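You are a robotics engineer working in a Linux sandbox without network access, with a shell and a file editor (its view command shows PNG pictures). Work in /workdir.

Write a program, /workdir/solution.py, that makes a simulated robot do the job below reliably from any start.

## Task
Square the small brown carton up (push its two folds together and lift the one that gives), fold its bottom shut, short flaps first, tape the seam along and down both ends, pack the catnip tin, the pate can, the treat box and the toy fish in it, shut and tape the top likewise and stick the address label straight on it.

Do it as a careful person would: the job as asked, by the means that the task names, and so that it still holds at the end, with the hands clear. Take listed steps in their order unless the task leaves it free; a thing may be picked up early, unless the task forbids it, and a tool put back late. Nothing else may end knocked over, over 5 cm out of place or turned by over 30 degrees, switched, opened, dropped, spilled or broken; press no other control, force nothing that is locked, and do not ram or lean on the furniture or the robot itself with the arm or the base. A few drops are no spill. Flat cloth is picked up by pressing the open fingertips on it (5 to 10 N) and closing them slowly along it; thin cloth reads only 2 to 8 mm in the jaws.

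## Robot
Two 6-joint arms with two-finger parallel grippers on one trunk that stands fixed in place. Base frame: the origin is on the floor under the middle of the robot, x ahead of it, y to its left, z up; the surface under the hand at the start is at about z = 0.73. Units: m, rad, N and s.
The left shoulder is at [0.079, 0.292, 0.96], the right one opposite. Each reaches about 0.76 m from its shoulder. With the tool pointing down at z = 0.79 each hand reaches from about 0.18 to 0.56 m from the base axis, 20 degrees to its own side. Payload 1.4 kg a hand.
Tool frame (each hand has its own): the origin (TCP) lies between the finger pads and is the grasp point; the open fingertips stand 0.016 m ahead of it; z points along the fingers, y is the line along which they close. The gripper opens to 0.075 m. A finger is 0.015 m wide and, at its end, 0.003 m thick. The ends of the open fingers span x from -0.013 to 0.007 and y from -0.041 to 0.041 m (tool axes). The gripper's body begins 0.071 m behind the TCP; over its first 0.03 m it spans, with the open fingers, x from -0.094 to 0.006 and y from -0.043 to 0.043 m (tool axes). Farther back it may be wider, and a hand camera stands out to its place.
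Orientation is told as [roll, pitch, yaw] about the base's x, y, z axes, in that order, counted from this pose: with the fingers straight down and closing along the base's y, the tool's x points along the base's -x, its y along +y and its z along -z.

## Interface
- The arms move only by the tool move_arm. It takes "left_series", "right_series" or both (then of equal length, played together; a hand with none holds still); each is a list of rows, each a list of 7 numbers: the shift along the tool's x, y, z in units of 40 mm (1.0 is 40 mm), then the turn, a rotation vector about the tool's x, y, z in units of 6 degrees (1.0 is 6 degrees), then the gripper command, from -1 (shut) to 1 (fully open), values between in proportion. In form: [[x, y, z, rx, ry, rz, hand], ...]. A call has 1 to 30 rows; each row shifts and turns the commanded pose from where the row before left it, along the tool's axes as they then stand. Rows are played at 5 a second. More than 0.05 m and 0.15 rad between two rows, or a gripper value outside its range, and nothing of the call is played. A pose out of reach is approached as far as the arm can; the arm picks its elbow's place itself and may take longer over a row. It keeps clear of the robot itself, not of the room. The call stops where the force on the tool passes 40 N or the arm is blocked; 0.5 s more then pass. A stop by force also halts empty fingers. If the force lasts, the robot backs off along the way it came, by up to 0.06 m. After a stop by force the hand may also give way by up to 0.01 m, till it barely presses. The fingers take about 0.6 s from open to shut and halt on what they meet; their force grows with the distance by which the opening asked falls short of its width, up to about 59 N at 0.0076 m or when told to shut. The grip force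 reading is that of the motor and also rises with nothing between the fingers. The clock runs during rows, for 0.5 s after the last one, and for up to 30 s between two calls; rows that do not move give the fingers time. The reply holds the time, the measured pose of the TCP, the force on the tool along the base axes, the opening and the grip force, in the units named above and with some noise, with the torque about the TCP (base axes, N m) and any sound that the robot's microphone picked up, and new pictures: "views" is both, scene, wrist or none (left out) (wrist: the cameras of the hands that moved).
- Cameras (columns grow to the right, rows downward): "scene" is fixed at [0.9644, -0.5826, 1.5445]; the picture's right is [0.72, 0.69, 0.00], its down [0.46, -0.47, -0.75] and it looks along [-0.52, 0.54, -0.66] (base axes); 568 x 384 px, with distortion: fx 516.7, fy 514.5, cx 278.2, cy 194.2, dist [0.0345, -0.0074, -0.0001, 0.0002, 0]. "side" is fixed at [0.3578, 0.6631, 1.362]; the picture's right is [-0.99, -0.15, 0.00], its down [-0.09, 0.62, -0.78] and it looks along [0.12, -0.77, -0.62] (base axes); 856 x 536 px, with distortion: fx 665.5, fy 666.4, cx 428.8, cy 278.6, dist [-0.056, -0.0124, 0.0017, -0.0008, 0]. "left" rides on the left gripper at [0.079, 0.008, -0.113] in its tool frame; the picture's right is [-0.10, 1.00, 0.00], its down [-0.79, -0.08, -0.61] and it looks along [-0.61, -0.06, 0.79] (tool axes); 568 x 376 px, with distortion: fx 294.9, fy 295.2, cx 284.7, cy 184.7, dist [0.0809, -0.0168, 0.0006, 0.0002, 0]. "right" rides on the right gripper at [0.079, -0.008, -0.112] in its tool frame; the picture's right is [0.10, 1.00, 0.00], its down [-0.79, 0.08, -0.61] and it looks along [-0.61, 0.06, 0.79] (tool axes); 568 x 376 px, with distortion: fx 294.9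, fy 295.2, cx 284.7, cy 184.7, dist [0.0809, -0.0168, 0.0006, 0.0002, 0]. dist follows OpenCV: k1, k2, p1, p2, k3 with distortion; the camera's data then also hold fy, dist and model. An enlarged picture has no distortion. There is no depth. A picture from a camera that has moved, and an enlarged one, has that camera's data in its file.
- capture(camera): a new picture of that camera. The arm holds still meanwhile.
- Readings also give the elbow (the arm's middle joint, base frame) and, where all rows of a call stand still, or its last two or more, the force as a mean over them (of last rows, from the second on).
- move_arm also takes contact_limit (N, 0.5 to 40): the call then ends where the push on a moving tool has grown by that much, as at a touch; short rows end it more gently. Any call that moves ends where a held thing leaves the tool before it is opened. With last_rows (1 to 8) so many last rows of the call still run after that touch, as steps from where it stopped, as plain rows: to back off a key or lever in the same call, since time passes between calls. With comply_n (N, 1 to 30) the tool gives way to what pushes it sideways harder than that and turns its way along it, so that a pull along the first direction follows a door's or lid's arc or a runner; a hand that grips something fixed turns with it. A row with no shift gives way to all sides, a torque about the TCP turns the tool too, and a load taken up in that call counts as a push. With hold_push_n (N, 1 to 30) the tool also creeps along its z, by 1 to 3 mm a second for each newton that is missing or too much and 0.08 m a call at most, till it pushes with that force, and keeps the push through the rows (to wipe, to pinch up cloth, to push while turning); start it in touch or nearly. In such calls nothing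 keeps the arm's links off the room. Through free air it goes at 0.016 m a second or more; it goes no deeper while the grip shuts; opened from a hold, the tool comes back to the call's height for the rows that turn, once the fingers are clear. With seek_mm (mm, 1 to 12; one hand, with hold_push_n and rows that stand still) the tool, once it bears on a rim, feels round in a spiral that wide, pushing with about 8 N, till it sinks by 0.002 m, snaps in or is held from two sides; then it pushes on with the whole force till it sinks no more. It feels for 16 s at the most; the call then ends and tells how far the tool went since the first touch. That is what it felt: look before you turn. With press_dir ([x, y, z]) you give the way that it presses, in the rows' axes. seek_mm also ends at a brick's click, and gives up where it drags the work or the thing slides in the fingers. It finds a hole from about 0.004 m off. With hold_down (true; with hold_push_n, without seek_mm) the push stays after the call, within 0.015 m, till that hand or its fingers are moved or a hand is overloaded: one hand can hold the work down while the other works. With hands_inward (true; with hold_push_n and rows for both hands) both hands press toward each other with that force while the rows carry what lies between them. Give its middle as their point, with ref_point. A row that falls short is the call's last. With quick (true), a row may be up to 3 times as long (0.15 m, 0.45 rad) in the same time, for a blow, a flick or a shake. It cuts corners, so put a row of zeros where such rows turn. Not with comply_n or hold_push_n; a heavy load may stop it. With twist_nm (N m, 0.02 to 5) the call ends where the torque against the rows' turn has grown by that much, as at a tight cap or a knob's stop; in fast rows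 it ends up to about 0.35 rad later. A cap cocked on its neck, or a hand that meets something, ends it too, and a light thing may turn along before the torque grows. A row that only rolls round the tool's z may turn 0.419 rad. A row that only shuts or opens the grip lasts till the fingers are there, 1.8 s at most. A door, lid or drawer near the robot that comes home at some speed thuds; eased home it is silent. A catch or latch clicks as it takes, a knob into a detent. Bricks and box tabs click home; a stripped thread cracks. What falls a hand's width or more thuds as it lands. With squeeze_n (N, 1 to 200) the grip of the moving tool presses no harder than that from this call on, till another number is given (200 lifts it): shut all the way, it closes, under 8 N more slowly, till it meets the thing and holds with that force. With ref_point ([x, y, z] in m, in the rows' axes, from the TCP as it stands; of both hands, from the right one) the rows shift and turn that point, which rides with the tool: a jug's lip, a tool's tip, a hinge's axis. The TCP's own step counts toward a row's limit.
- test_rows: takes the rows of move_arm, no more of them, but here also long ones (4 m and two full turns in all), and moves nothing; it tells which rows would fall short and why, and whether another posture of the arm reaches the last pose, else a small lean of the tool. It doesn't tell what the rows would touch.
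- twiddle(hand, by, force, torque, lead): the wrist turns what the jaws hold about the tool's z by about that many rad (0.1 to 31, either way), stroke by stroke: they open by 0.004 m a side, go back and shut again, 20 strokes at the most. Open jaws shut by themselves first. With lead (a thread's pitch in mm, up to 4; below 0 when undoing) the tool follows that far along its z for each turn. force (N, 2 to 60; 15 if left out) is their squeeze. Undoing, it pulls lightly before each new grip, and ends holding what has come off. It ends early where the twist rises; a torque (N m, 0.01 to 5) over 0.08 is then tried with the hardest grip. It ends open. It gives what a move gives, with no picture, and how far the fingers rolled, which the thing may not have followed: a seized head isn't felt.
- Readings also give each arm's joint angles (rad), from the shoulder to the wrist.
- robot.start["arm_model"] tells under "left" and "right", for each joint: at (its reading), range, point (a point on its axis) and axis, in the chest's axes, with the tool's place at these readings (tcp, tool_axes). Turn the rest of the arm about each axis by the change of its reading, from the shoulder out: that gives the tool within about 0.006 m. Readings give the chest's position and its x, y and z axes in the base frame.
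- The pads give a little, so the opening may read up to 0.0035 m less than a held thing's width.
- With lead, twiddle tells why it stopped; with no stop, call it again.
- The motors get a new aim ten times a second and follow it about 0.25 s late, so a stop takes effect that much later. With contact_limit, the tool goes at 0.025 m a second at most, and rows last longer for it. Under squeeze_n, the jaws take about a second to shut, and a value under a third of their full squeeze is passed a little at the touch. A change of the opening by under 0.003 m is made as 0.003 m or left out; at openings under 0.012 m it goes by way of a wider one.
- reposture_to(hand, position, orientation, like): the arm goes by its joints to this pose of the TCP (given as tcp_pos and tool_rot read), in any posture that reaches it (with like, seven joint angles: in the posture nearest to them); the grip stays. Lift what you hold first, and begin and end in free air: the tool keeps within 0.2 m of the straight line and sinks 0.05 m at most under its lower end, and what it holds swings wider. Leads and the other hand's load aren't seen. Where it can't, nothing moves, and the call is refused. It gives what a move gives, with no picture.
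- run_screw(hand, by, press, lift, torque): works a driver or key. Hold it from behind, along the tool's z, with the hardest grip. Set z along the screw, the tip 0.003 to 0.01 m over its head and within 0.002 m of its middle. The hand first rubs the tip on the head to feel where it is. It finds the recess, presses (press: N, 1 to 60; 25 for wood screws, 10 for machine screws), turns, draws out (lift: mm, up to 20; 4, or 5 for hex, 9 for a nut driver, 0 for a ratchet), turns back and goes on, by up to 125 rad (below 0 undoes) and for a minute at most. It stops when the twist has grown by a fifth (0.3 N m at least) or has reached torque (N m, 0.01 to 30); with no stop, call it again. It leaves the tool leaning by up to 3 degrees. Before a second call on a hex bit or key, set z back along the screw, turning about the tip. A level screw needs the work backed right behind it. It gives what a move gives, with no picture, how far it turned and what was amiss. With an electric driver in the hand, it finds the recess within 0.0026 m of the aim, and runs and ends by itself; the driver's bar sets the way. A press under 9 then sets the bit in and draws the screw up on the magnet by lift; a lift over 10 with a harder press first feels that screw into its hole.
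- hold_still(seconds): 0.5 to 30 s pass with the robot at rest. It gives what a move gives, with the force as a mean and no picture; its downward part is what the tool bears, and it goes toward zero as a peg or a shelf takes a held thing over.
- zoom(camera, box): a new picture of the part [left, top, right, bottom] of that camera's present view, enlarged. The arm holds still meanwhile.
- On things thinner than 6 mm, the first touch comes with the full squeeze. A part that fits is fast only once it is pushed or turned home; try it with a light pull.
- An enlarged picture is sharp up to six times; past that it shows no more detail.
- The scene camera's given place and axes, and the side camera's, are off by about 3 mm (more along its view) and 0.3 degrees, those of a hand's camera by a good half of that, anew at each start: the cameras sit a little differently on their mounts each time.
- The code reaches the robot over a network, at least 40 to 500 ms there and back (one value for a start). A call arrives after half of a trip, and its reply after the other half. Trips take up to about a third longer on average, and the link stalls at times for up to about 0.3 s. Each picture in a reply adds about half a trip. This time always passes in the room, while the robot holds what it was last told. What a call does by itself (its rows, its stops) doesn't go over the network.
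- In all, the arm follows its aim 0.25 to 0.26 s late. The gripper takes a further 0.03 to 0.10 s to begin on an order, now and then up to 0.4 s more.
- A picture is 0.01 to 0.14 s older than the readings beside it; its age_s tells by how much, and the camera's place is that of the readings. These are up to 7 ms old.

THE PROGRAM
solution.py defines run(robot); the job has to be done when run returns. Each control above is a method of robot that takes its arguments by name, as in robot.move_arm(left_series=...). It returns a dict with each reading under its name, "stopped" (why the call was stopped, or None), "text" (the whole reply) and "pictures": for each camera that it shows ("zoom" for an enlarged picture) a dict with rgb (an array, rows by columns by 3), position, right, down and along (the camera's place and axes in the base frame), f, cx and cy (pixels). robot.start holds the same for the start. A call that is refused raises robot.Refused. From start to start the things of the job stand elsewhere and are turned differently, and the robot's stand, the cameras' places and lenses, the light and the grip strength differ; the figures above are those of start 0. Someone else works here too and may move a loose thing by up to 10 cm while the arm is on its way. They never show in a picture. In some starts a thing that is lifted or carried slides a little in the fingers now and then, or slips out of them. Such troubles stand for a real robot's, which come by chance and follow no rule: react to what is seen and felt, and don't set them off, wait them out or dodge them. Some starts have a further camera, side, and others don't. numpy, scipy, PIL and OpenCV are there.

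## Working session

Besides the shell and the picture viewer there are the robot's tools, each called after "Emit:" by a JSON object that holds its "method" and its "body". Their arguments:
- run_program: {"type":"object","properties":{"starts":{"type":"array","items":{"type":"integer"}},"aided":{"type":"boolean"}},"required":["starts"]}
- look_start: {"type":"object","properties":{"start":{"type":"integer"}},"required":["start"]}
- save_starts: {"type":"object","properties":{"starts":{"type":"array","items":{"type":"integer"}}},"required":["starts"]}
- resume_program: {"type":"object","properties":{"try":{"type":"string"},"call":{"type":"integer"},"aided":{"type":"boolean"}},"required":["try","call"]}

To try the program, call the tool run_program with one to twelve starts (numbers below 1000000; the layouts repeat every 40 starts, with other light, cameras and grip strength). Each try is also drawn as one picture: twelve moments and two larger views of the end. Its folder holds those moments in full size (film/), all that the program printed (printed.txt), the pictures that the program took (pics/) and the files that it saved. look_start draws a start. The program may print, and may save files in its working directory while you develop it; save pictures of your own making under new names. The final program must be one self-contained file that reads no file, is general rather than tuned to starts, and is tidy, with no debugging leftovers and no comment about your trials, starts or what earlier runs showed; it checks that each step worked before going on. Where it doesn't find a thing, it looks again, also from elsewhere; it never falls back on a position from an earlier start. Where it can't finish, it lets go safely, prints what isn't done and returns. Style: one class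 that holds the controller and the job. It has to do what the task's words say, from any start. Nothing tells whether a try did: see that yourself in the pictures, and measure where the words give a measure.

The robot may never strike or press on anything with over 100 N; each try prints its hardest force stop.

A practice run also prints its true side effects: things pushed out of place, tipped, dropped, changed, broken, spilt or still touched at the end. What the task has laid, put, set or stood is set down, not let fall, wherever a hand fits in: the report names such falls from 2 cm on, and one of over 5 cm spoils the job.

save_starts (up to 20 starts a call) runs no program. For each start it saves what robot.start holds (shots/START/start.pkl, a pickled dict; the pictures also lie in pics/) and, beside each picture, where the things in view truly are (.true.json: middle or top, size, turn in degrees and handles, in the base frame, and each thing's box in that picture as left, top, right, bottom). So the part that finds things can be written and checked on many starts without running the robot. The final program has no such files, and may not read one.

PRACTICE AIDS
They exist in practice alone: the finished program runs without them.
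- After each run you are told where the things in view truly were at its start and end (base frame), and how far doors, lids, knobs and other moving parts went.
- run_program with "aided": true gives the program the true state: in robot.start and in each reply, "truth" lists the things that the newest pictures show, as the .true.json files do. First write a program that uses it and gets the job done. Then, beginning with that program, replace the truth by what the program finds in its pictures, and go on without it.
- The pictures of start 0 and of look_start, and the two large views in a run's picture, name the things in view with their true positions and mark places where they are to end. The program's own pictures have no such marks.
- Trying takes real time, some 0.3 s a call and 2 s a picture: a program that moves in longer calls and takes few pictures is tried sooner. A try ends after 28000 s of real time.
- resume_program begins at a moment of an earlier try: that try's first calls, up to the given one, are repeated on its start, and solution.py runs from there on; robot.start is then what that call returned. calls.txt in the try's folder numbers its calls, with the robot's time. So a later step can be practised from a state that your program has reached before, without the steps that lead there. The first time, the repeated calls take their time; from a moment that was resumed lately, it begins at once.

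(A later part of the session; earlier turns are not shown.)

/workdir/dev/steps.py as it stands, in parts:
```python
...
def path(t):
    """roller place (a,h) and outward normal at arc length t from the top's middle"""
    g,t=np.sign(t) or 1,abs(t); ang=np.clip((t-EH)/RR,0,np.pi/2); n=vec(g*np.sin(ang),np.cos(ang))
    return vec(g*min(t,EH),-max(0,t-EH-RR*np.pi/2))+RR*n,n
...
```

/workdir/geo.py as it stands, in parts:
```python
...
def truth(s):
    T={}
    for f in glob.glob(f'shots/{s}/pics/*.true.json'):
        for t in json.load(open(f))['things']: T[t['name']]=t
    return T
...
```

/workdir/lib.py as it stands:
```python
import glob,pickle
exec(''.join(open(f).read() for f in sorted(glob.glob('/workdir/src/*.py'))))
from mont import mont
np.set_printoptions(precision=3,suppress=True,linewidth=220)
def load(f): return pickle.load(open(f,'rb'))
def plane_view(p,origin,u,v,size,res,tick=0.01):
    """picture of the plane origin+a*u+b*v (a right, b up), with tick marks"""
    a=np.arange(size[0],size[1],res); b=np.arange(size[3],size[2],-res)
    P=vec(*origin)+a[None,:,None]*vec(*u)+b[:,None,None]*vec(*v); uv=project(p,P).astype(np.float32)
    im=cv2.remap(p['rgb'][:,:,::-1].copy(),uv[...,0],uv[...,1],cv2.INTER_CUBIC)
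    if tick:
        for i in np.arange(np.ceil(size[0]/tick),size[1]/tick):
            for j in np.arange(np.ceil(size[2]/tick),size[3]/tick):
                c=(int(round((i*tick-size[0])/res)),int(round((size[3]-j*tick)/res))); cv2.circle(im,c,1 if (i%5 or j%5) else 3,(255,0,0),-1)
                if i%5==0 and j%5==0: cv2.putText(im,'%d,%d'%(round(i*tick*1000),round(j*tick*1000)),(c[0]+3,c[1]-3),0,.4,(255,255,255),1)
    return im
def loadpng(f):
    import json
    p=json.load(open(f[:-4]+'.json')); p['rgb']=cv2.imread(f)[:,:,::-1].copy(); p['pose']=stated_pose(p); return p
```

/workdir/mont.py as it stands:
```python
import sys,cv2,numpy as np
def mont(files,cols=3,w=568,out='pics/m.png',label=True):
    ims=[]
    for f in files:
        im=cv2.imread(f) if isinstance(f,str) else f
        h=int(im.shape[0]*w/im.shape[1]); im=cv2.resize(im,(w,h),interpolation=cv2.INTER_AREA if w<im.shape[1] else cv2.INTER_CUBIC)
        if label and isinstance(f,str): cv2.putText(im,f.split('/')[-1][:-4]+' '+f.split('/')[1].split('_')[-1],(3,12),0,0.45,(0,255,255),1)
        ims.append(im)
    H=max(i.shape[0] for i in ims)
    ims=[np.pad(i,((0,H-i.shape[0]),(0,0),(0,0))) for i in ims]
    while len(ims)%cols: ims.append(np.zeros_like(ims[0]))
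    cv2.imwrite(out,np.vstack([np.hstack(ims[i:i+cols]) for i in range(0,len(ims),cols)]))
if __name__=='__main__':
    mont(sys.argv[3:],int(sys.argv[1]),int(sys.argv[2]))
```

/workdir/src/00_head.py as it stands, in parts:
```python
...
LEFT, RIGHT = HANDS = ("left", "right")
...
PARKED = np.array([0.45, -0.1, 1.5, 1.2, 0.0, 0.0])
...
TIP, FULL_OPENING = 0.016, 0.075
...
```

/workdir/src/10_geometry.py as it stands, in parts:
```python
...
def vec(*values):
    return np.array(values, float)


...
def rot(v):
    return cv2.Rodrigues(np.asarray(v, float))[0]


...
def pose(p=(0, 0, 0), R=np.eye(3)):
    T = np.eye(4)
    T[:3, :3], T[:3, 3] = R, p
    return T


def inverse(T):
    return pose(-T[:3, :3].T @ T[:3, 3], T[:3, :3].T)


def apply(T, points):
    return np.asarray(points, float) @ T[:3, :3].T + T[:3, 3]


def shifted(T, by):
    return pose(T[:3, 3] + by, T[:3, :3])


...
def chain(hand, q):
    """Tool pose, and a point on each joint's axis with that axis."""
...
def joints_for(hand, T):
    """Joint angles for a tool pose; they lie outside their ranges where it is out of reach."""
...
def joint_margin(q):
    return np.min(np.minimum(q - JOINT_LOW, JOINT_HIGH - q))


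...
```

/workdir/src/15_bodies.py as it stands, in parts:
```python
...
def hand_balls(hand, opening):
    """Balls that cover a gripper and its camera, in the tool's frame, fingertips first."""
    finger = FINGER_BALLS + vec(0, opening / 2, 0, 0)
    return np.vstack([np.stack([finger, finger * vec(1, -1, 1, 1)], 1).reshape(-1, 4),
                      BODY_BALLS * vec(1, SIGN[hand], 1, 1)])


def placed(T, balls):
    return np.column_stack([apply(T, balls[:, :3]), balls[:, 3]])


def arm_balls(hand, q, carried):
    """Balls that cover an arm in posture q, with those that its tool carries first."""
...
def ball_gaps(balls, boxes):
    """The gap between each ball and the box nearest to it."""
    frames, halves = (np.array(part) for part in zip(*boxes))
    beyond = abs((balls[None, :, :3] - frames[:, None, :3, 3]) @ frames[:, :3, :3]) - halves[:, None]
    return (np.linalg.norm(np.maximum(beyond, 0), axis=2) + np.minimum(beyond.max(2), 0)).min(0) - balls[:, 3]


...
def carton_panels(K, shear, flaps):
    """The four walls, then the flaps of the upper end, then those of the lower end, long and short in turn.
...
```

View /workdir/pics/m.png

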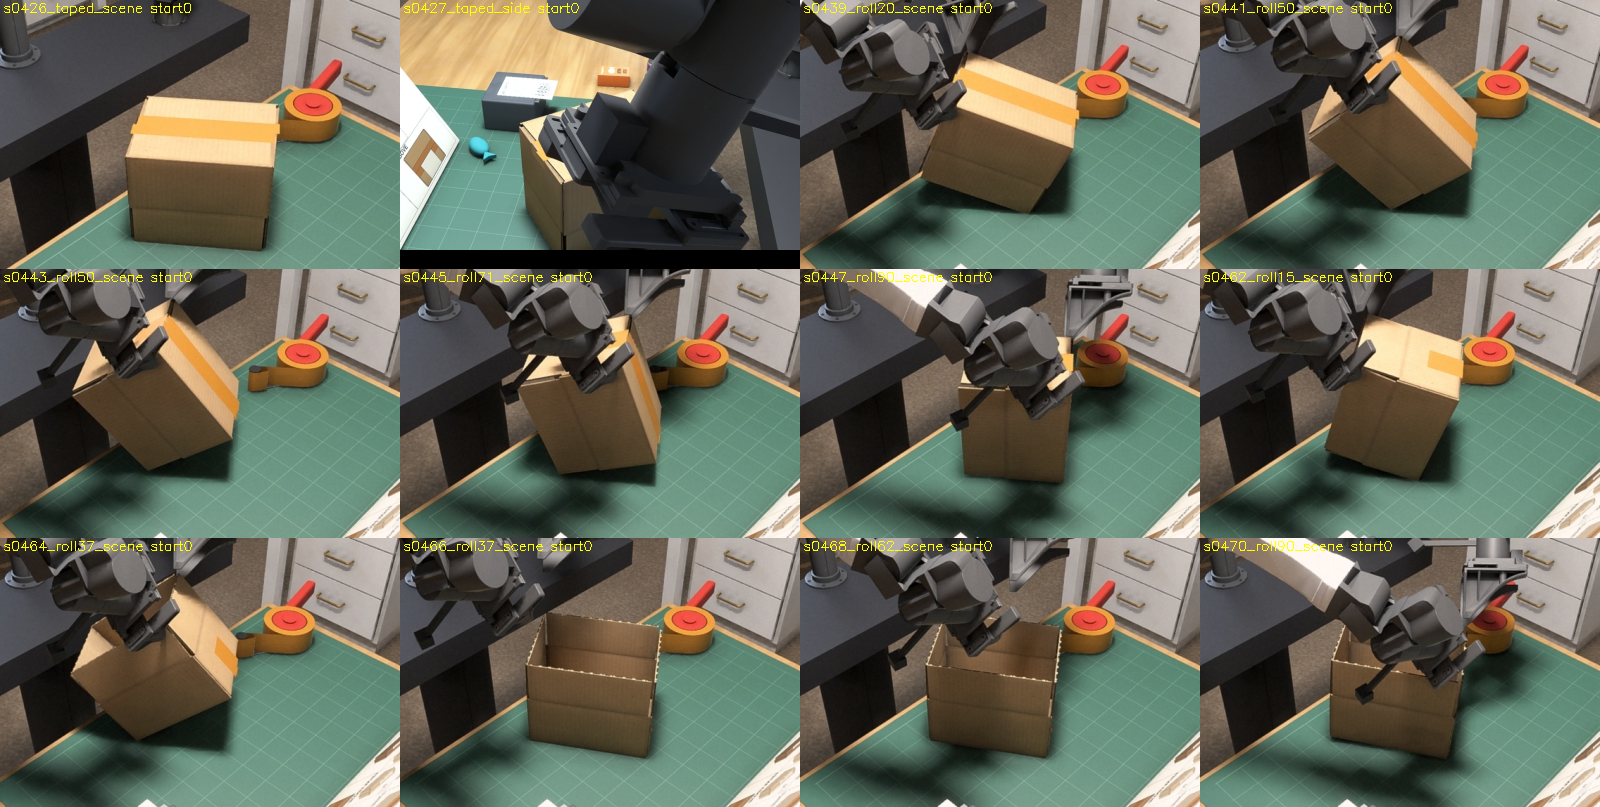

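```bash
cd /workdir
cat geo.py; cat > /tmp/a.py <<'EOF'
import sys; sys.path.insert(0,'/workdir')
from lib import *; import geo
for n in range(40):
    T=geo.truth(n); o='%2d'%n
    for k in ('catnip tin','pate can','treat box','toy fish','address label'):
        if k in T:
            c=np.array(T[k]['centre'][:2]); r=np.linalg.norm(c-(.06,-.3)); l=np.linalg.norm(c-(.06,.3)); o+=' | %.2f %5.2f r%.2f%s'%(*c,r,'!l%.2f'%l if r>.6 else '      ')
        else: o+=' |'+' '*23
    print(o,T.get('address label',{}).get('yaw'))
EOF
python3 /tmp/a.py
```

```text
import json,glob,pickle,numpy as np,cv2
def loadpic(png):
    d=json.load(open(png[:-4]+'.json')); d['rgb']=cv2.imread(png)[:,:,::-1].copy()
    for k in ('position','right','down','along'): d[k]=np.array(d[k])
    return d
def project(p,P):
    R=np.array([p['right'],p['down'],p['along']]); X=(np.asarray(P,float)-p['position'])@R.T
    z=np.maximum(X[...,2],1e-3); x=X[...,0]/z; y=X[...,1]/z
    k=p.get('dist'); r2=x*x+y*y
    if k is not None:
        r2c=np.minimum(r2,2.0); g=1+k[0]*r2c+k[1]*r2c**2
        x,y=x*g+2*k[2]*x*y+k[3]*(r2+2*x*x), y*g+k[2]*(r2+2*y*y)+2*k[3]*x*y
    return np.stack([p['f']*x+p['cx'],p.get('fy',p['f'])*y+p['cy']],-1)
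def ortho(p,z=0.732,x=(0.15,0.95),y=(-0.5,0.65),res=0.002):
    xs=np.arange(x[1],x[0],-res); ys=np.arange(y[1],y[0],-res)
    X,Y=np.meshgrid(xs,ys,indexing='ij'); uv=project(p,np.stack([X,Y,X*0+z],-1)).astype(np.float32)
    return cv2.remap(p['rgb'][:,:,::-1].copy(),uv[...,0],uv[...,1],cv2.INTER_LINEAR)
def truth(s):
    T={}
    for f in glob.glob(f'shots/{s}/pics/*.true.json'):
        for t in json.load(open(f))['things']: T[t['name']]=t
    return T
def start(s): return pickle.load(open(f'shots/{s}/start.pkl','rb'))
 0 | 0.37 -0.20 r0.33       | 0.42 -0.29 r0.36       | 0.45 -0.20 r0.40       | 0.66 -0.10 r0.63!l0.72 | 0.59 -0.24 r0.53       -90.0
 1 | 0.58 -0.06 r0.57       | 0.33 -0.09 r0.34       | 0.44 -0.15 r0.41       | 0.29 -0.22 r0.25       | 0.56 -0.20 r0.51       -79.0
 2 | 0.37 -0.21 r0.33       | 0.29 -0.33 r0.23       | 0.45 -0.27 r0.39       | 0.37 -0.37 r0.32       | 0.59 -0.35 r0.53       -67.0
 3 | 0.34 -0.00 r0.41       | 0.27 -0.18 r0.24       | 0.44 -0.09 r0.43       | 0.29 -0.07 r0.32       | 0.56 -0.16 r0.52       -119.0
 4 | 0.21  0.11 r0.44       | 0.28 -0.16 r0.26       | 0.43 -0.08 r0.43       | 0.38 -0.19 r0.33       | 0.53 -0.16 r0.49       -107.0
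 5 | 0.41 -0.24 r0.36       | 0.42 -0.32 r0.36       | 0.53 -0.20 r0.48       | 0.53 -0.31 r0.47       | 0.66 -0.24 r0.60!l0.81 -69.0
 6 | 0.49 -0.07 r0.49       | 0.45 -0.17 r0.41       | 0.57 -0.11 r0.55       | 0.56 -0.20 r0.51       | 0.67 -0.09 r0.65!l0.72 -76.0
 7 | 0.66 -0.20 r0.61!l0.78 | 0.37 -0.33 r0.31       | 0.49 -0.22 r0.43       | 0.50 -0.37 r0.44       | 0.62 -0.30 r0.56       -99.0
 8 | 0.48 -0.22 r0.43       | 0.35 -0.28 r0.29       | 0.72 -0.04 r0.71!l0.74 | 0.55 -0.28 r0.49       | 0.64 -0.27 r0.58       -98.0
 9 | 0.32 -0.13 r0.31       | 0.38 -0.23 r0.32       | 0.41 -0.15 r0.38       | 0.57 -0.09 r0.56       | 0.56 -0.23 r0.50       -118.0
10 | 0.40 -0.11 r0.39       | 0.39 -0.21 r0.34       | 0.67  0.01 r0.69!l0.67 | 0.30 -0.08 r0.33       | 0.64 -0.14 r0.60!l0.73 -84.0
11 | 0.26 -0.01 r0.36       | 0.34 -0.12 r0.33       | 0.36 -0.03 r0.40       | 0.57 -0.02 r0.58       | 0.48 -0.16 r0.44       -102.0
12 | 0.36 -0.11 r0.36       | 0.40 -0.23 r0.34       | 0.52 -0.13 r0.49       | 0.53 -0.24 r0.47       | 0.62 -0.12 r0.59       -98.0
13 | 0.37 -0.23 r0.32       | 0.37 -0.33 r0.31       | 0.46 -0.26 r0.40       | 0.53 -0.37 r0.47       | 0.64 -0.29 r0.58       -90.0
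14 | 0.27 -0.29 r0.21       | 0.27 -0.38 r0.22       | 0.35 -0.23 r0.30       | 0.41 -0.37 r0.36       | 0.55 -0.34 r0.49       -120.0
15 | 0.25 -0.16 r0.24       | 0.43  0.09 r0.54       | 0.35 -0.16 r0.32       | 0.24 -0.02 r0.33       | 0.49 -0.09 r0.48       -90.0
16 | 0.32 -0.11 r0.32       | 0.39 -0.12 r0.37       | 0.49 -0.12 r0.47       | 0.42 -0.22 r0.37       | 0.62 -0.15 r0.58       -126.0
17 | 0.33 -0.26 r0.28       | 0.32 -0.35 r0.27       | 0.56 -0.17 r0.52       | 0.43 -0.26 r0.37       | 0.57 -0.30 r0.51       -109.0
18 | 0.27 -0.25 r0.21       | 0.38 -0.39 r0.33       | 0.42 -0.22 r0.37       | 0.60 -0.15 r0.56       | 0.52 -0.36 r0.46       -58.0
19 | 0.32 -0.22 r0.27       | 0.28 -0.29 r0.22       | 0.44 -0.19 r0.39       | 0.59 -0.14 r0.56       | 0.54 -0.24 r0.48       -90.0
20 | 0.26 -0.15 r0.25       | 0.26 -0.27 r0.20       | 0.57 -0.07 r0.56       | 0.35 -0.15 r0.33       | 0.51 -0.20 r0.46       -112.0
21 | 0.40 -0.14 r0.37       | 0.41 -0.03 r0.44       | 0.54 -0.12 r0.51       | 0.50 -0.23 r0.44       | 0.64 -0.19 r0.59       -90.0
22 | 0.25 -0.23 r0.21       | 0.33 -0.25 r0.28       | 0.52 -0.17 r0.48       | 0.43 -0.33 r0.37       | 0.53 -0.31 r0.47       -77.0
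23 | 0.35  0.05 r0.45       | 0.38 -0.22 r0.33       | 0.46 -0.11 r0.44       | 0.48 -0.22 r0.43       | 0.62 -0.14 r0.58       -63.0
24 | 0.35  0.09 r0.48       | 0.34 -0.12 r0.33       | 0.46 -0.07 r0.46       | 0.41 -0.20 r0.36       | 0.54 -0.20 r0.49       -90.0
25 | 0.29 -0.07 r0.32       | 0.27 -0.22 r0.23       | 0.38 -0.06 r0.40       | 0.36 -0.20 r0.32       | 0.48 -0.17 r0.44       -84.0
26 | 0.25 -0.12 r0.26       | 0.34 -0.13 r0.32       | 0.31 -0.03 r0.37       | 0.44 -0.18 r0.40       | 0.45 -0.07 r0.45       -99.0
27 | 0.39 -0.29 r0.33       | 0.31 -0.30 r0.25       | 0.47 -0.19 r0.42       | 0.47 -0.30 r0.41       | 0.59 -0.24 r0.53       -90.0
28 | 0.39 -0.19 r0.34       | 0.30 -0.28 r0.24       | 0.51 -0.13 r0.48       | 0.48 -0.23 r0.43       | 0.62 -0.22 r0.57       -112.0
29 | 0.39 -0.01 r0.44       | 0.39 -0.18 r0.35       | 0.51 -0.08 r0.50       | 0.53 -0.21 r0.47       | 0.62 -0.19 r0.57       -83.0
30 | 0.35 -0.16 r0.32       | 0.28 -0.28 r0.22       | 0.60 -0.06 r0.59       | 0.39 -0.27 r0.33       | 0.54 -0.19 r0.49       -90.0
31 | 0.22  0.07 r0.40       | 0.25 -0.13 r0.26       | 0.32 -0.02 r0.39       | 0.36 -0.15 r0.33       | 0.48 -0.06 r0.49       -111.0
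32 | 0.34 -0.10 r0.34       | 0.36 -0.29 r0.30       | 0.39 -0.18 r0.35       | 0.45 -0.26 r0.39       | 0.54 -0.22 r0.49       -89.0
33 | 0.28 -0.04 r0.34       | 0.31 -0.15 r0.29       | 0.43 -0.21 r0.38       | 0.44 -0.11 r0.42       | 0.54 -0.21 r0.48       -88.0
34 | 0.32 -0.24 r0.26       | 0.32 -0.37 r0.27       | 0.40 -0.24 r0.35       | 0.42 -0.34 r0.37       | 0.53 -0.24 r0.47       -96.0
35 | 0.67  0.04 r0.69!l0.66 | 0.39 -0.12 r0.37       | 0.50 -0.04 r0.51       | 0.47 -0.15 r0.43       | 0.62 -0.10 r0.60       -112.0
36 | 0.59  0.00 r0.61!l0.61 | 0.29 -0.20 r0.25       | 0.38 -0.11 r0.37       | 0.41 -0.28 r0.35       | 0.57 -0.23 r0.51       -104.0
37 | 0.28 -0.08 r0.31       | 0.33 -0.20 r0.29       | 0.43 -0.11 r0.41       | 0.45 -0.22 r0.39       | 0.54 -0.17 r0.50       -98.0
38 | 0.28 -0.08 r0.31       | 0.32 -0.20 r0.28       | 0.54  0.05 r0.59       | 0.40 -0.14 r0.37       | 0.52 -0.13 r0.49       -86.0
39 | 0.63  0.07 r0.68!l0.61 | 0.30 -0.13 r0.29       | 0.30 -0.04 r0.35       | 0.45 -0.09 r0.44       | 0.56 -0.09 r0.54       -65.0
```

```bash
cd /workdir && cat > dev/search7.py <<'EOF'
import sys; sys.path.insert(0,'/workdir')
from lib import *
D=np.radians
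def grasp(h,yaw,tilt,lean):
    R=rot(yaw*Z)@rot(lean*X)@rot(-tilt*Y)@np.diag([1.,-1,-1]); return pose(max(h-.014,.011)*Z,R)@pose((.002,0,-.008))
IT=dict(tin=(.048,.036,-.027,.03),pate=(.053,.03,.029,.03),box=(.045,.032,-.019,-.033),fish=(.034,.022,.062,-.03))
if len(sys.argv)<2:
  for k,(w,h,a,b) in IT.items():
    B=carton_panels(pose((0,0,.784)),np.pi/2,[[0]*4,[np.pi/2]*4])[:8]; print(k)
    for t in (0,5,10,15,20,25,30):
        print(t,[round(1000*ball_gaps(placed(pose((a,b,.739))@grasp(h,np.pi*(a<0),D(t),D(l)*np.sign(a*b)),hand_balls(RIGHT,w+.012)),B).min()) for l in (0,5,10,15,20)])
else:
  for x in (.36,.42,.48):
    for y in (-.06,0,.06,.12):
      o=[]
      for hd in (90,105,120,135,150):
        best=-9
        for sa in (1,-1):
          for sb in (1,-1):
            K=pose((x,y,0),rot(D(hd)*Z)); m=9
            for (k,(w,h,a,b)),t in zip(IT.items(),(15,15,12,25)):
                a*=sa; b*=sb; T=K@pose((a,b,.739))@grasp(h,np.pi*(a<0),D(t),D(13)*np.sign(a*b))
                m=min(m,*[joint_margin(joints_for(RIGHT,shifted(T,z*Z))) for z in eval(sys.argv[1])])
            best=max(best,m)
        o.append(round(best,2))
      print(x,y,np.array(o))
EOF
python3 dev/search7.py; python3 dev/search7.py "(0,.05)"; python3 dev/search7.py "(0,.19)"
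```

```text
tin
0 [-14, -11, -6, -6, -6]
5 [-18, -18, -18, -18, -18]
10 [-14, -12, -8, -9, -9]
15 [-13, -12, -6, 1, 5]
20 [-13, -12, -7, -1, -1]
25 [-14, -14, -14, -14, -14]
30 [-26, -26, -26, -26, -26]
pate
0 [-11, -14, -7, -4, -4]
5 [-16, -16, -16, -16, -16]
10 [-11, -14, -11, -11, -11]
15 [-11, -14, -8, -2, 3]
20 [-11, -14, -9, -3, 1]
25 [-12, -15, -12, -12, -12]
30 [-24, -24, -24, -24, -24]
box
0 [-14, -14, -14, -14, -14]
5 [-14, -14, -14, -14, -14]
10 [-14, -13, -6, -1, -1]
15 [-14, -13, -7, -1, 4]
20 [-14, -13, -9, -9, -9]
25 [-22, -22, -22, -22, -22]
30 [-34, -34, -34, -34, -34]
fish
0 [-11, -4, 2, 4, 5]
5 [-11, -7, -7, -7, -7]
10 [-11, -5, -2, -2, -2]
15 [-11, -9, -9, -9, -9]
20 [-13, -14, -16, -16, -16]
25 [-11, -7, -3, -2, -2]
30 [-11, -8, -4, -1, 3]
0.36 -0.06 [-0.07  0.21  0.44  0.46  0.25]
0.36 0 [-0.21  0.08  0.26  0.35  0.26]
0.36 0.06 [-0.49 -0.18 -0.01  0.17  0.11]
0.36 0.12 [-1.1  -1.03 -0.89 -0.67 -0.59]
0.42 -0.06 [0.01 0.2  0.34 0.26 0.14]
0.42 0 [-0.34 -0.05  0.11  0.17 -0.01]
0.42 0.06 [-0.99 -0.87 -0.67 -0.37 -0.67]
0.42 0.12 [-1.38 -1.3  -1.19 -1.02 -1.1 ]
0.48 -0.06 [-0.5  -0.08  0.09 -0.09 -0.5 ]
0.48 0 [-1.   -0.84 -0.59 -0.67 -0.89]
0.48 0.06 [-1.34 -1.24 -1.1  -1.02 -1.19]
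0.48 0.12 [-1.64 -1.57 -1.46 -1.35 -1.46]
0.36 -0.06 [-0.18 -0.13 -0.02  0.   -0.12]
0.36 0 [-0.47 -0.35 -0.21 -0.14 -0.21]
0.36 0.06 [-1.   -0.91 -0.8  -0.41 -0.63]
0.36 0.12 [-1.33 -1.26 -1.16 -1.02 -0.98]
0.42 -0.06 [-0.45 -0.29 -0.15 -0.21 -0.37]
0.42 0 [-0.94 -0.85 -0.63 -0.41 -0.8 ]
0.42 0.06 [-1.24 -1.15 -1.02 -0.96 -1.02]
0.42 0.12 [-1.56 -1.49 -1.4  -1.27 -1.33]
0.48 -0.06 [-0.97 -0.83 -0.74 -0.83 -0.97]
0.48 0 [-1.24 -1.13 -0.98 -1.02 -1.16]
0.48 0.06 [-1.53 -1.44 -1.33 -1.27 -1.4 ]
0.48 0.12 [-1.8  -1.72 -1.63 -1.58 -1.63]
```

```bash
cd /workdir && cut -c1-200 runs/034_start0/notes.txt; cut -c1-200 runs/044_start0/notes.txt | head -22; cut -c1-170 runs/036_start0/notes.txt | head -24;  cut -c1-170 runs/021_start0/notes.txt | head -5; grep -n "def experiment" -A8 runs/024_start0/solution.py 2>/dev/null | cut -c1-200; ls runs/024_start0
```

```text
[154 280s] stand_up -0.05 left -1 0.02
[158 286s] SNAP pinch0 [0.422, 0.046, 0.734] y-90.0 t0 bb=0 bt=0 bw=92 fb=0 lb=-0 lt=-0 lw=88 rb=0 rt=0 rw=88
[161 289s] SNAP pinch [0.417, 0.052, 0.747] y-90.0 t9 bb=-25 bt=0 bw=98 fb=0 lb=-0 lt=0 lw=82 rb=0 rw=82
[164 292s] SNAP mid [0.304, 0.054, 0.84] y-89.0 t57 bb=-10 bt=0 bw=98 fb=0 lb=-0 lt=0 lw=82 rb=0 rw=82
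[166 294s] SNAP mid [0.307, 0.054, 0.847] y-89.0 t69 bb=-6 bt=0 bw=103 fb=0 lb=-0 lt=0 lw=77 rb=0 rw=77
[168 297s] SNAP up [0.347, 0.055, 0.858] y-88.0 t87 bb=9 bt=0 bw=103 fb=0 lb=0 lt=0 lw=77 rb=0 rw=77
[168 297s] up left tip [0.477 0.045 0.966] err mm [ 5.3 -1.4 17.7] deg [-1.5 -1.8  0.8] F [-2.5, 1.0, 5.4] open 0.0031
[172 304s] SNAP stood [0.336, 0.054, 0.858] y-87.0 t90 bb=1 fb=0 lb=-0 lt=0 lw=77 rb=0 rw=77
[173 305s] MARK stood
[285 0s] pick left 1 [0.75, 0.1]
[285 0s] pick right 1 [0.75, 0.5]
[289 549s] [15.64   0.055  9.415  0.054]
[290 550s] [31.861  0.055 18.423  0.054]
[291 552s] [48.187  0.054 29.525  0.057]
[292 553s] [58.003  0.05  41.999  0.062]
[293 554s] [67.272  0.051 56.793  0.063]
[294 555s] [78.187  0.052 69.343  0.06 ]
[295 556s] [78.238  0.053 75.769  0.058]
[297 562s] SNAP fp [0.376, 0.099, 0.858] y-148.0 t90 bb=86 bt=0 bw=93 fb=84 ft=7 lb=94 lw=87 rb=96 rw=87
[297 562s]  left tip [0.401 0.033 0.926] err mm [ 6.4 -7.2  9.1] deg [-1.8 -1.  -0.2] F [0.8, -1.5, 5.4] open 0.0216
[297 562s]  right tip [0.415 0.005 0.927] err mm [-7.7 11.3 12.7] deg [3.2 1.5 1.9] F [-0.1, 0.9, 6.9] open 0.0197
[304 573s] SNAP long red tape gun[0.489, 0.344, 0.761] y2.0 t0 [0.381, 0.095, 0.858] y-148.0 t90 fb=48 lb=94 lw=87
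[305 574s] MARK long
[319 591s] SNAP turned red tape gun[0.383, 0.39, 0.761] y-79.0 t0 [0.381, 0.095, 0.858] y-148.0 t90 fb=48 ft=1 lb=94 lt=0 lw=87
[320 591s] [0.345 0.474 0.761] [0.342 0.474 0.761]
[331 607s] SNAP flipped red tape gun[0.382, 0.388, 0.79] y-78.0 t0 [0.381, 0.095, 0.858] y-148.0 t90 fb=48 ft=1 lb=94 lt=0 lw=87
[331 607s] [[ 1.     0.    -0.002  0.042]
 [ 0.    -1.    -0.     0.   ]
 [-0.002  0.    -1.    -0.009]
 [ 0.     0.     0.     1.   ]]
[332 608s] MARK gun
[184 313s] SNAP in 15 [0.339, 0.055, 0.858] y-87.0 t90 bb=1 bw=103 fb=0 lb=8 lt=0 lw=77 rb=7 rt=0 rw=77
[184 313s] [[-3.4, 3.3, -0.3], [-3.8, -4.0, -0.1]] [array([ 1.,  8., -1.]), array([ 5., -5.,  2.])]
[187 314s] SNAP in 30 [0.34, 0.052, 0.858] y-87.0 t90 bb=-0 bw=102 fb=-0 lb=14 lt=0 lw=78 rb=14 rt=0 rw=78
[187 314s] [[-3.3, 6.1, 0.7], [-2.8, -6.1, 2.0]] [array([ 2., 14.,  2.]), array([  8., -13.,   6.])]
[188 314s] SNAP in [0.34, 0.052, 0.858] y-87.0 t90 bb=-0 bw=102 fb=-0 lb=14 lt=0 lw=78 rb=14 rt=0 rw=78
[191 316s] SNAP in 45 [0.34, 0.052, 0.858] y-87.0 t90 bb=-3 bw=102 fb=-2 lb=24 lt=0 lw=78 rb=25 rt=0 rw=78
[191 316s] [[-1.8, 5.6, 6.1], [-2.2, -6.7, 3.5]] [array([ 0., 16.,  7.]), array([ 10., -14.,  10.])]
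[194 317s] SNAP in 60 [0.341, 0.047, 0.858] y-87.0 t90 bb=-5 bw=99 fb=-4 lb=40 lt=0 lw=81 rb=43 rt=0 rw=81
[194 317s] [[-1.5, 3.6, 6.7], [1.3, -5.0, 7.1]] [array([ 1., 12., 11.]), array([ 12., -12.,  13.])]
[195 317s] SNAP in [0.341, 0.047, 0.858] y-87.0 t90 bb=-5 bw=99 fb=-4 lb=41 lt=0 lw=81 rb=43 rt=0 rw=81
[198 318s] SNAP in 75 [0.342, 0.044, 0.858] y-89.0 t90 bb=-4 bw=95 fb=-3 lb=59 lt=0 lw=85 rb=61 rt=0 rw=85
[198 318s] [[-0.8, 3.7, 5.5], [0.8, -3.2, 5.6]] [array([ 5.,  6., 12.]), array([ 9., -8., 13.])]
[201 319s] SNAP in 90 [0.342, 0.042, 0.858] y-90.0 t90 bb=-2 bw=93 fb=-2 lb=78 lt=0 lw=87 rb=79 rt=0 rw=87
[201 319s] [[-0.5, 2.1, 5.4], [-1.3, -3.0, 5.1]] [array([ 7.,  3., 12.]), array([ 8., -4., 13.])]
[204 320s] SNAP in 105 [0.342, 0.042, 0.858] y-90.0 t90 bb=-2 bw=92 fb=-2 lb=96 lt=0 lw=88 rb=98 rt=0 rw=88
[204 320s] [[-0.3, 1.1, 4.8], [0.2, -2.1, 5.0]] [array([ 7.,  0., 11.]), array([ 7., -1., 11.])]
[205 320s] SNAP in [0.342, 0.042, 0.858] y-90.0 t90 bb=-2 bw=92 fb=-2 ft=0 lb=96 lt=0 lw=88 rb=98 rt=0 rw=88
[206 322s] MARK in
[209 325s] SNAP out [0.34, 0.042, 0.858] y-90.0 t90 bb=-2 bw=93 fb=-2 lb=51 lt=0 lw=87 rb=52 rt=0 rw=87
[209 325s] [[2.6, -0.9, 0.7], [3.2, 2.4, 0.5]] [array([ 2.,  1., -3.]), array([-0.,  1.,  3.])]
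[76 141s] MARK dragged
[98 158s] 0.7 0.008 0.0089 z err 0.0075  [(15, 2), (18, 5)] [0.4, -17.0, -1.2] 0.0098
[119 174s] 0.7 0.005 0.0055 z err -0.0004  [(13, 4), (15, 9)] [2.7, -14.4, 0.2] 0.0048
[137 189s] 0.7 0.011 0.0106 z err -0.0007 lost [(11, 2), (13, 2)] [2.7, 0.5, -1.5] 0.0106
[165 208s] 0.7 0.002 0.0012 z err -0.0009  [(21, 2), (24, 2)] [4.7, -23.7, -0.2] 0.0
688:def experiment(s):
689-    s.watch=('',); D=np.radians
690-    K,th=s.carton_truth()
691-    if MOCK: K=pose(s.w(.43,-.02,.74),rot(.07*Z)@K[:3,:3])
692-    c=vec(*K[:2,3],MAT); u=unit(K[:3,0]*[1,1,0])
693-    square(s,c+.18*u,c-.18*u); s.mark('held')
694-    def tell(a): K,th=s.carton_truth(('scene',)); s.note(a,np.degrees(th),s.robot.truth['small brown carton']['centre'],(s.here(RIGHT)-s.aim(RIGHT))[:3,3],s.reply['right_contact_force'])
695-    tell(105); lean(s,105,5); s.push[LEFT]=None; s.move(left=[shifted(s.aim(LEFT),.04*u+.05*Z),shifted(s.aim(LEFT),.14*u+.2*Z)]); tell(105)
696-    for a,f in ((120,5),(135,4),(145,3),(130,2),(115,1),(100,0),(85,0),(70,0)): lean(s,a,f); tell(a)
calls.txt
ck_held.pkl
film
film.png
log.pkl
notes.txt
pics
printed.txt
s0124_free_scene.jpg
solution.py
```

```bash
cd /workdir && cp -r src /workdir/dev/src_v1 && cat > /tmp/a.py <<'EOF'
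import sys; sys.path.insert(0,'/workdir')
from lib import *; import geo
ck=load('runs/009_start0/ck_cal.pkl'); rng=np.random.default_rng(0); M=ck['mount'][LEFT]; tg=vec(.43,.03,.81)
def f(q):
    T=chain(LEFT,q)[0]; C=T@M; p=apply(inverse(C),tg); tip=apply(T,TIP*Z)
    return np.r_[p[0]/p[2]*3,(p[1]/p[2]+.2)*3,(C[:3,3]-(.33,.33,1.2))*5,max(0,.3-joint_margin(q))*5,(q-PARKED)*.05]
for i in range(6):
    r=least_squares(f,PARKED+rng.normal(0,.5,6)); T=chain(LEFT,r.x)[0]; B=arm_balls(LEFT,r.x,hand_balls(LEFT,.075)); print(round(r.cost,3),r.x.round(2),(T@M)[:3,3],T[:3,3],'miny',(B[:,1]-B[:,3]).min().round(3),'minz',(B[:32,2]-B[:32,3]).min().round(3))
print(apply(inverse(M),[(0,0,.016),(0,.04,.016)]))
print(geo.truth(0)['toy fish'],geo.truth(0)['treat box'],geo.truth(0)['address label'],[geo.truth(n).get('label feeder') for n in range(40) if geo.truth(n).get('label feeder')][:1])
EOF
python3 /tmp/a.py
```

```text
0.004 [-0.35 -0.31  1.71  1.23 -0.05  1.56] [0.33  0.33  1.199] [0.344 0.234 1.1  ] miny 0.145 minz 1.067
0.031 [ 0.24 -0.7   2.52 -1.23  0.64 -0.43] [0.329 0.362 1.216] [0.288 0.442 1.321] miny 0.223 minz 1.183
0.031 [ 0.24 -0.7   2.52 -1.23  0.64 -0.43] [0.329 0.362 1.216] [0.288 0.442 1.321] miny 0.223 minz 1.183
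0.004 [-0.35 -0.31  1.71  1.23 -0.05  1.56] [0.33  0.33  1.199] [0.344 0.234 1.1  ] miny 0.145 minz 1.067
0.031 [ 0.24 -0.7   2.52 -1.23  0.64 -0.43] [0.329 0.362 1.216] [0.288 0.442 1.321] miny 0.223 minz 1.183
0.004 [-0.35 -0.31  1.71  1.23 -0.05  1.56] [0.33  0.33  1.199] [0.344 0.234 1.1  ] miny 0.145 minz 1.067
[[-0.001 -0.017  0.151]
 [ 0.038 -0.02   0.148]]
{'name': 'toy fish', 'centre': [0.657, -0.101, 0.743], 'size': [0.074, 0.034, 0.022], 'yaw': -46.0, 'tilt': 0, 'foot_top_z': [0.732, 0.754]} {'name': 'treat box', 'centre': [0.448, -0.195, 0.748], 'size': [0.045, 0.075, 0.032], 'yaw': -87.0, 'tilt': 0, 'foot_top_z': [0.732, 0.764], 'box': [-14, 155, 13, 206]} {'name': 'address label', 'centre': [0.59, -0.24, 0.807], 'size': [0.076, 0.114, 0.0], 'yaw': -90.0, 'tilt': 0, 'foot_top_z': [0.806, 0.808], 'box': [-16, 292, 17, 329]} [{'name': 'label feeder', 'centre': [0.588, -0.17, 0.769], 'size': [0.12, 0.118, 0.075], 'yaw': -119.0, 'tilt': 0, 'foot_top_z': [0.732, 0.807], 'box': [49, 219, 128, 297]}]
```

```bash
cd /workdir && sed -i 's/(p\[1\]\/p\[2\]+.2)/(p[1]\/p[2]+.33)/; s/(.33,.33,1.2)/(.27,.38,1.25)/; s/range(6)/range(3)/' /tmp/a.py && python3 /tmp/a.py | head -3
```

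```text
0.036 [-0.36 -0.69  1.89  1.24 -0.1   1.76] [0.261 0.345 1.222] [0.277 0.246 1.127] miny 0.164 minz 1.089
0.011 [ 0.44 -0.9   2.56 -1.23  0.61 -0.53] [0.269 0.383 1.252] [0.199 0.451 1.349] miny 0.179 minz 1.194
0.011 [ 0.44 -0.9   2.56 -1.23  0.61 -0.53] [0.269 0.383 1.252] [0.199 0.451 1.349] miny 0.179 minz 1.194
```

```bash
cd /workdir && sed -i 's/(.27,.38,1.25)/(.34,.42,1.22)/; s/PARKED+rng.normal(0,.5,6)/vec(-.2,-.4,1.7,1.2,-.2,1.4)+rng.normal(0,.1,6)/; s/range(3)/range(1)/' /tmp/a.py && python3 /tmp/a.py | head -1; python3 - <<'EOF'
import cv2,numpy as np,glob
from lib import *
P=load('runs/009_start0/p_survey.pkl'); print(len(P),P[0].keys())
ims=[cv2.resize(p['rgb'][:,:,::-1],(284,188)) for p in P]
cv2.imwrite('pics/m.png',np.vstack([np.hstack(ims[k::2][i*6:i*6+6]) for k in (0,1) for i in (0,1)]))
EOF
```

```text
0.069 [-0.1  -0.41  1.78  1.24 -0.34  1.76] [0.321 0.368 1.184] [0.331 0.257 1.102] miny 0.185 minz 1.067
24 dict_keys(['position', 'right', 'down', 'along', 'f', 'cx', 'cy', 'fy', 'dist', 'model', 'age_s', 'rgb', 'pose', 'camera'])
```

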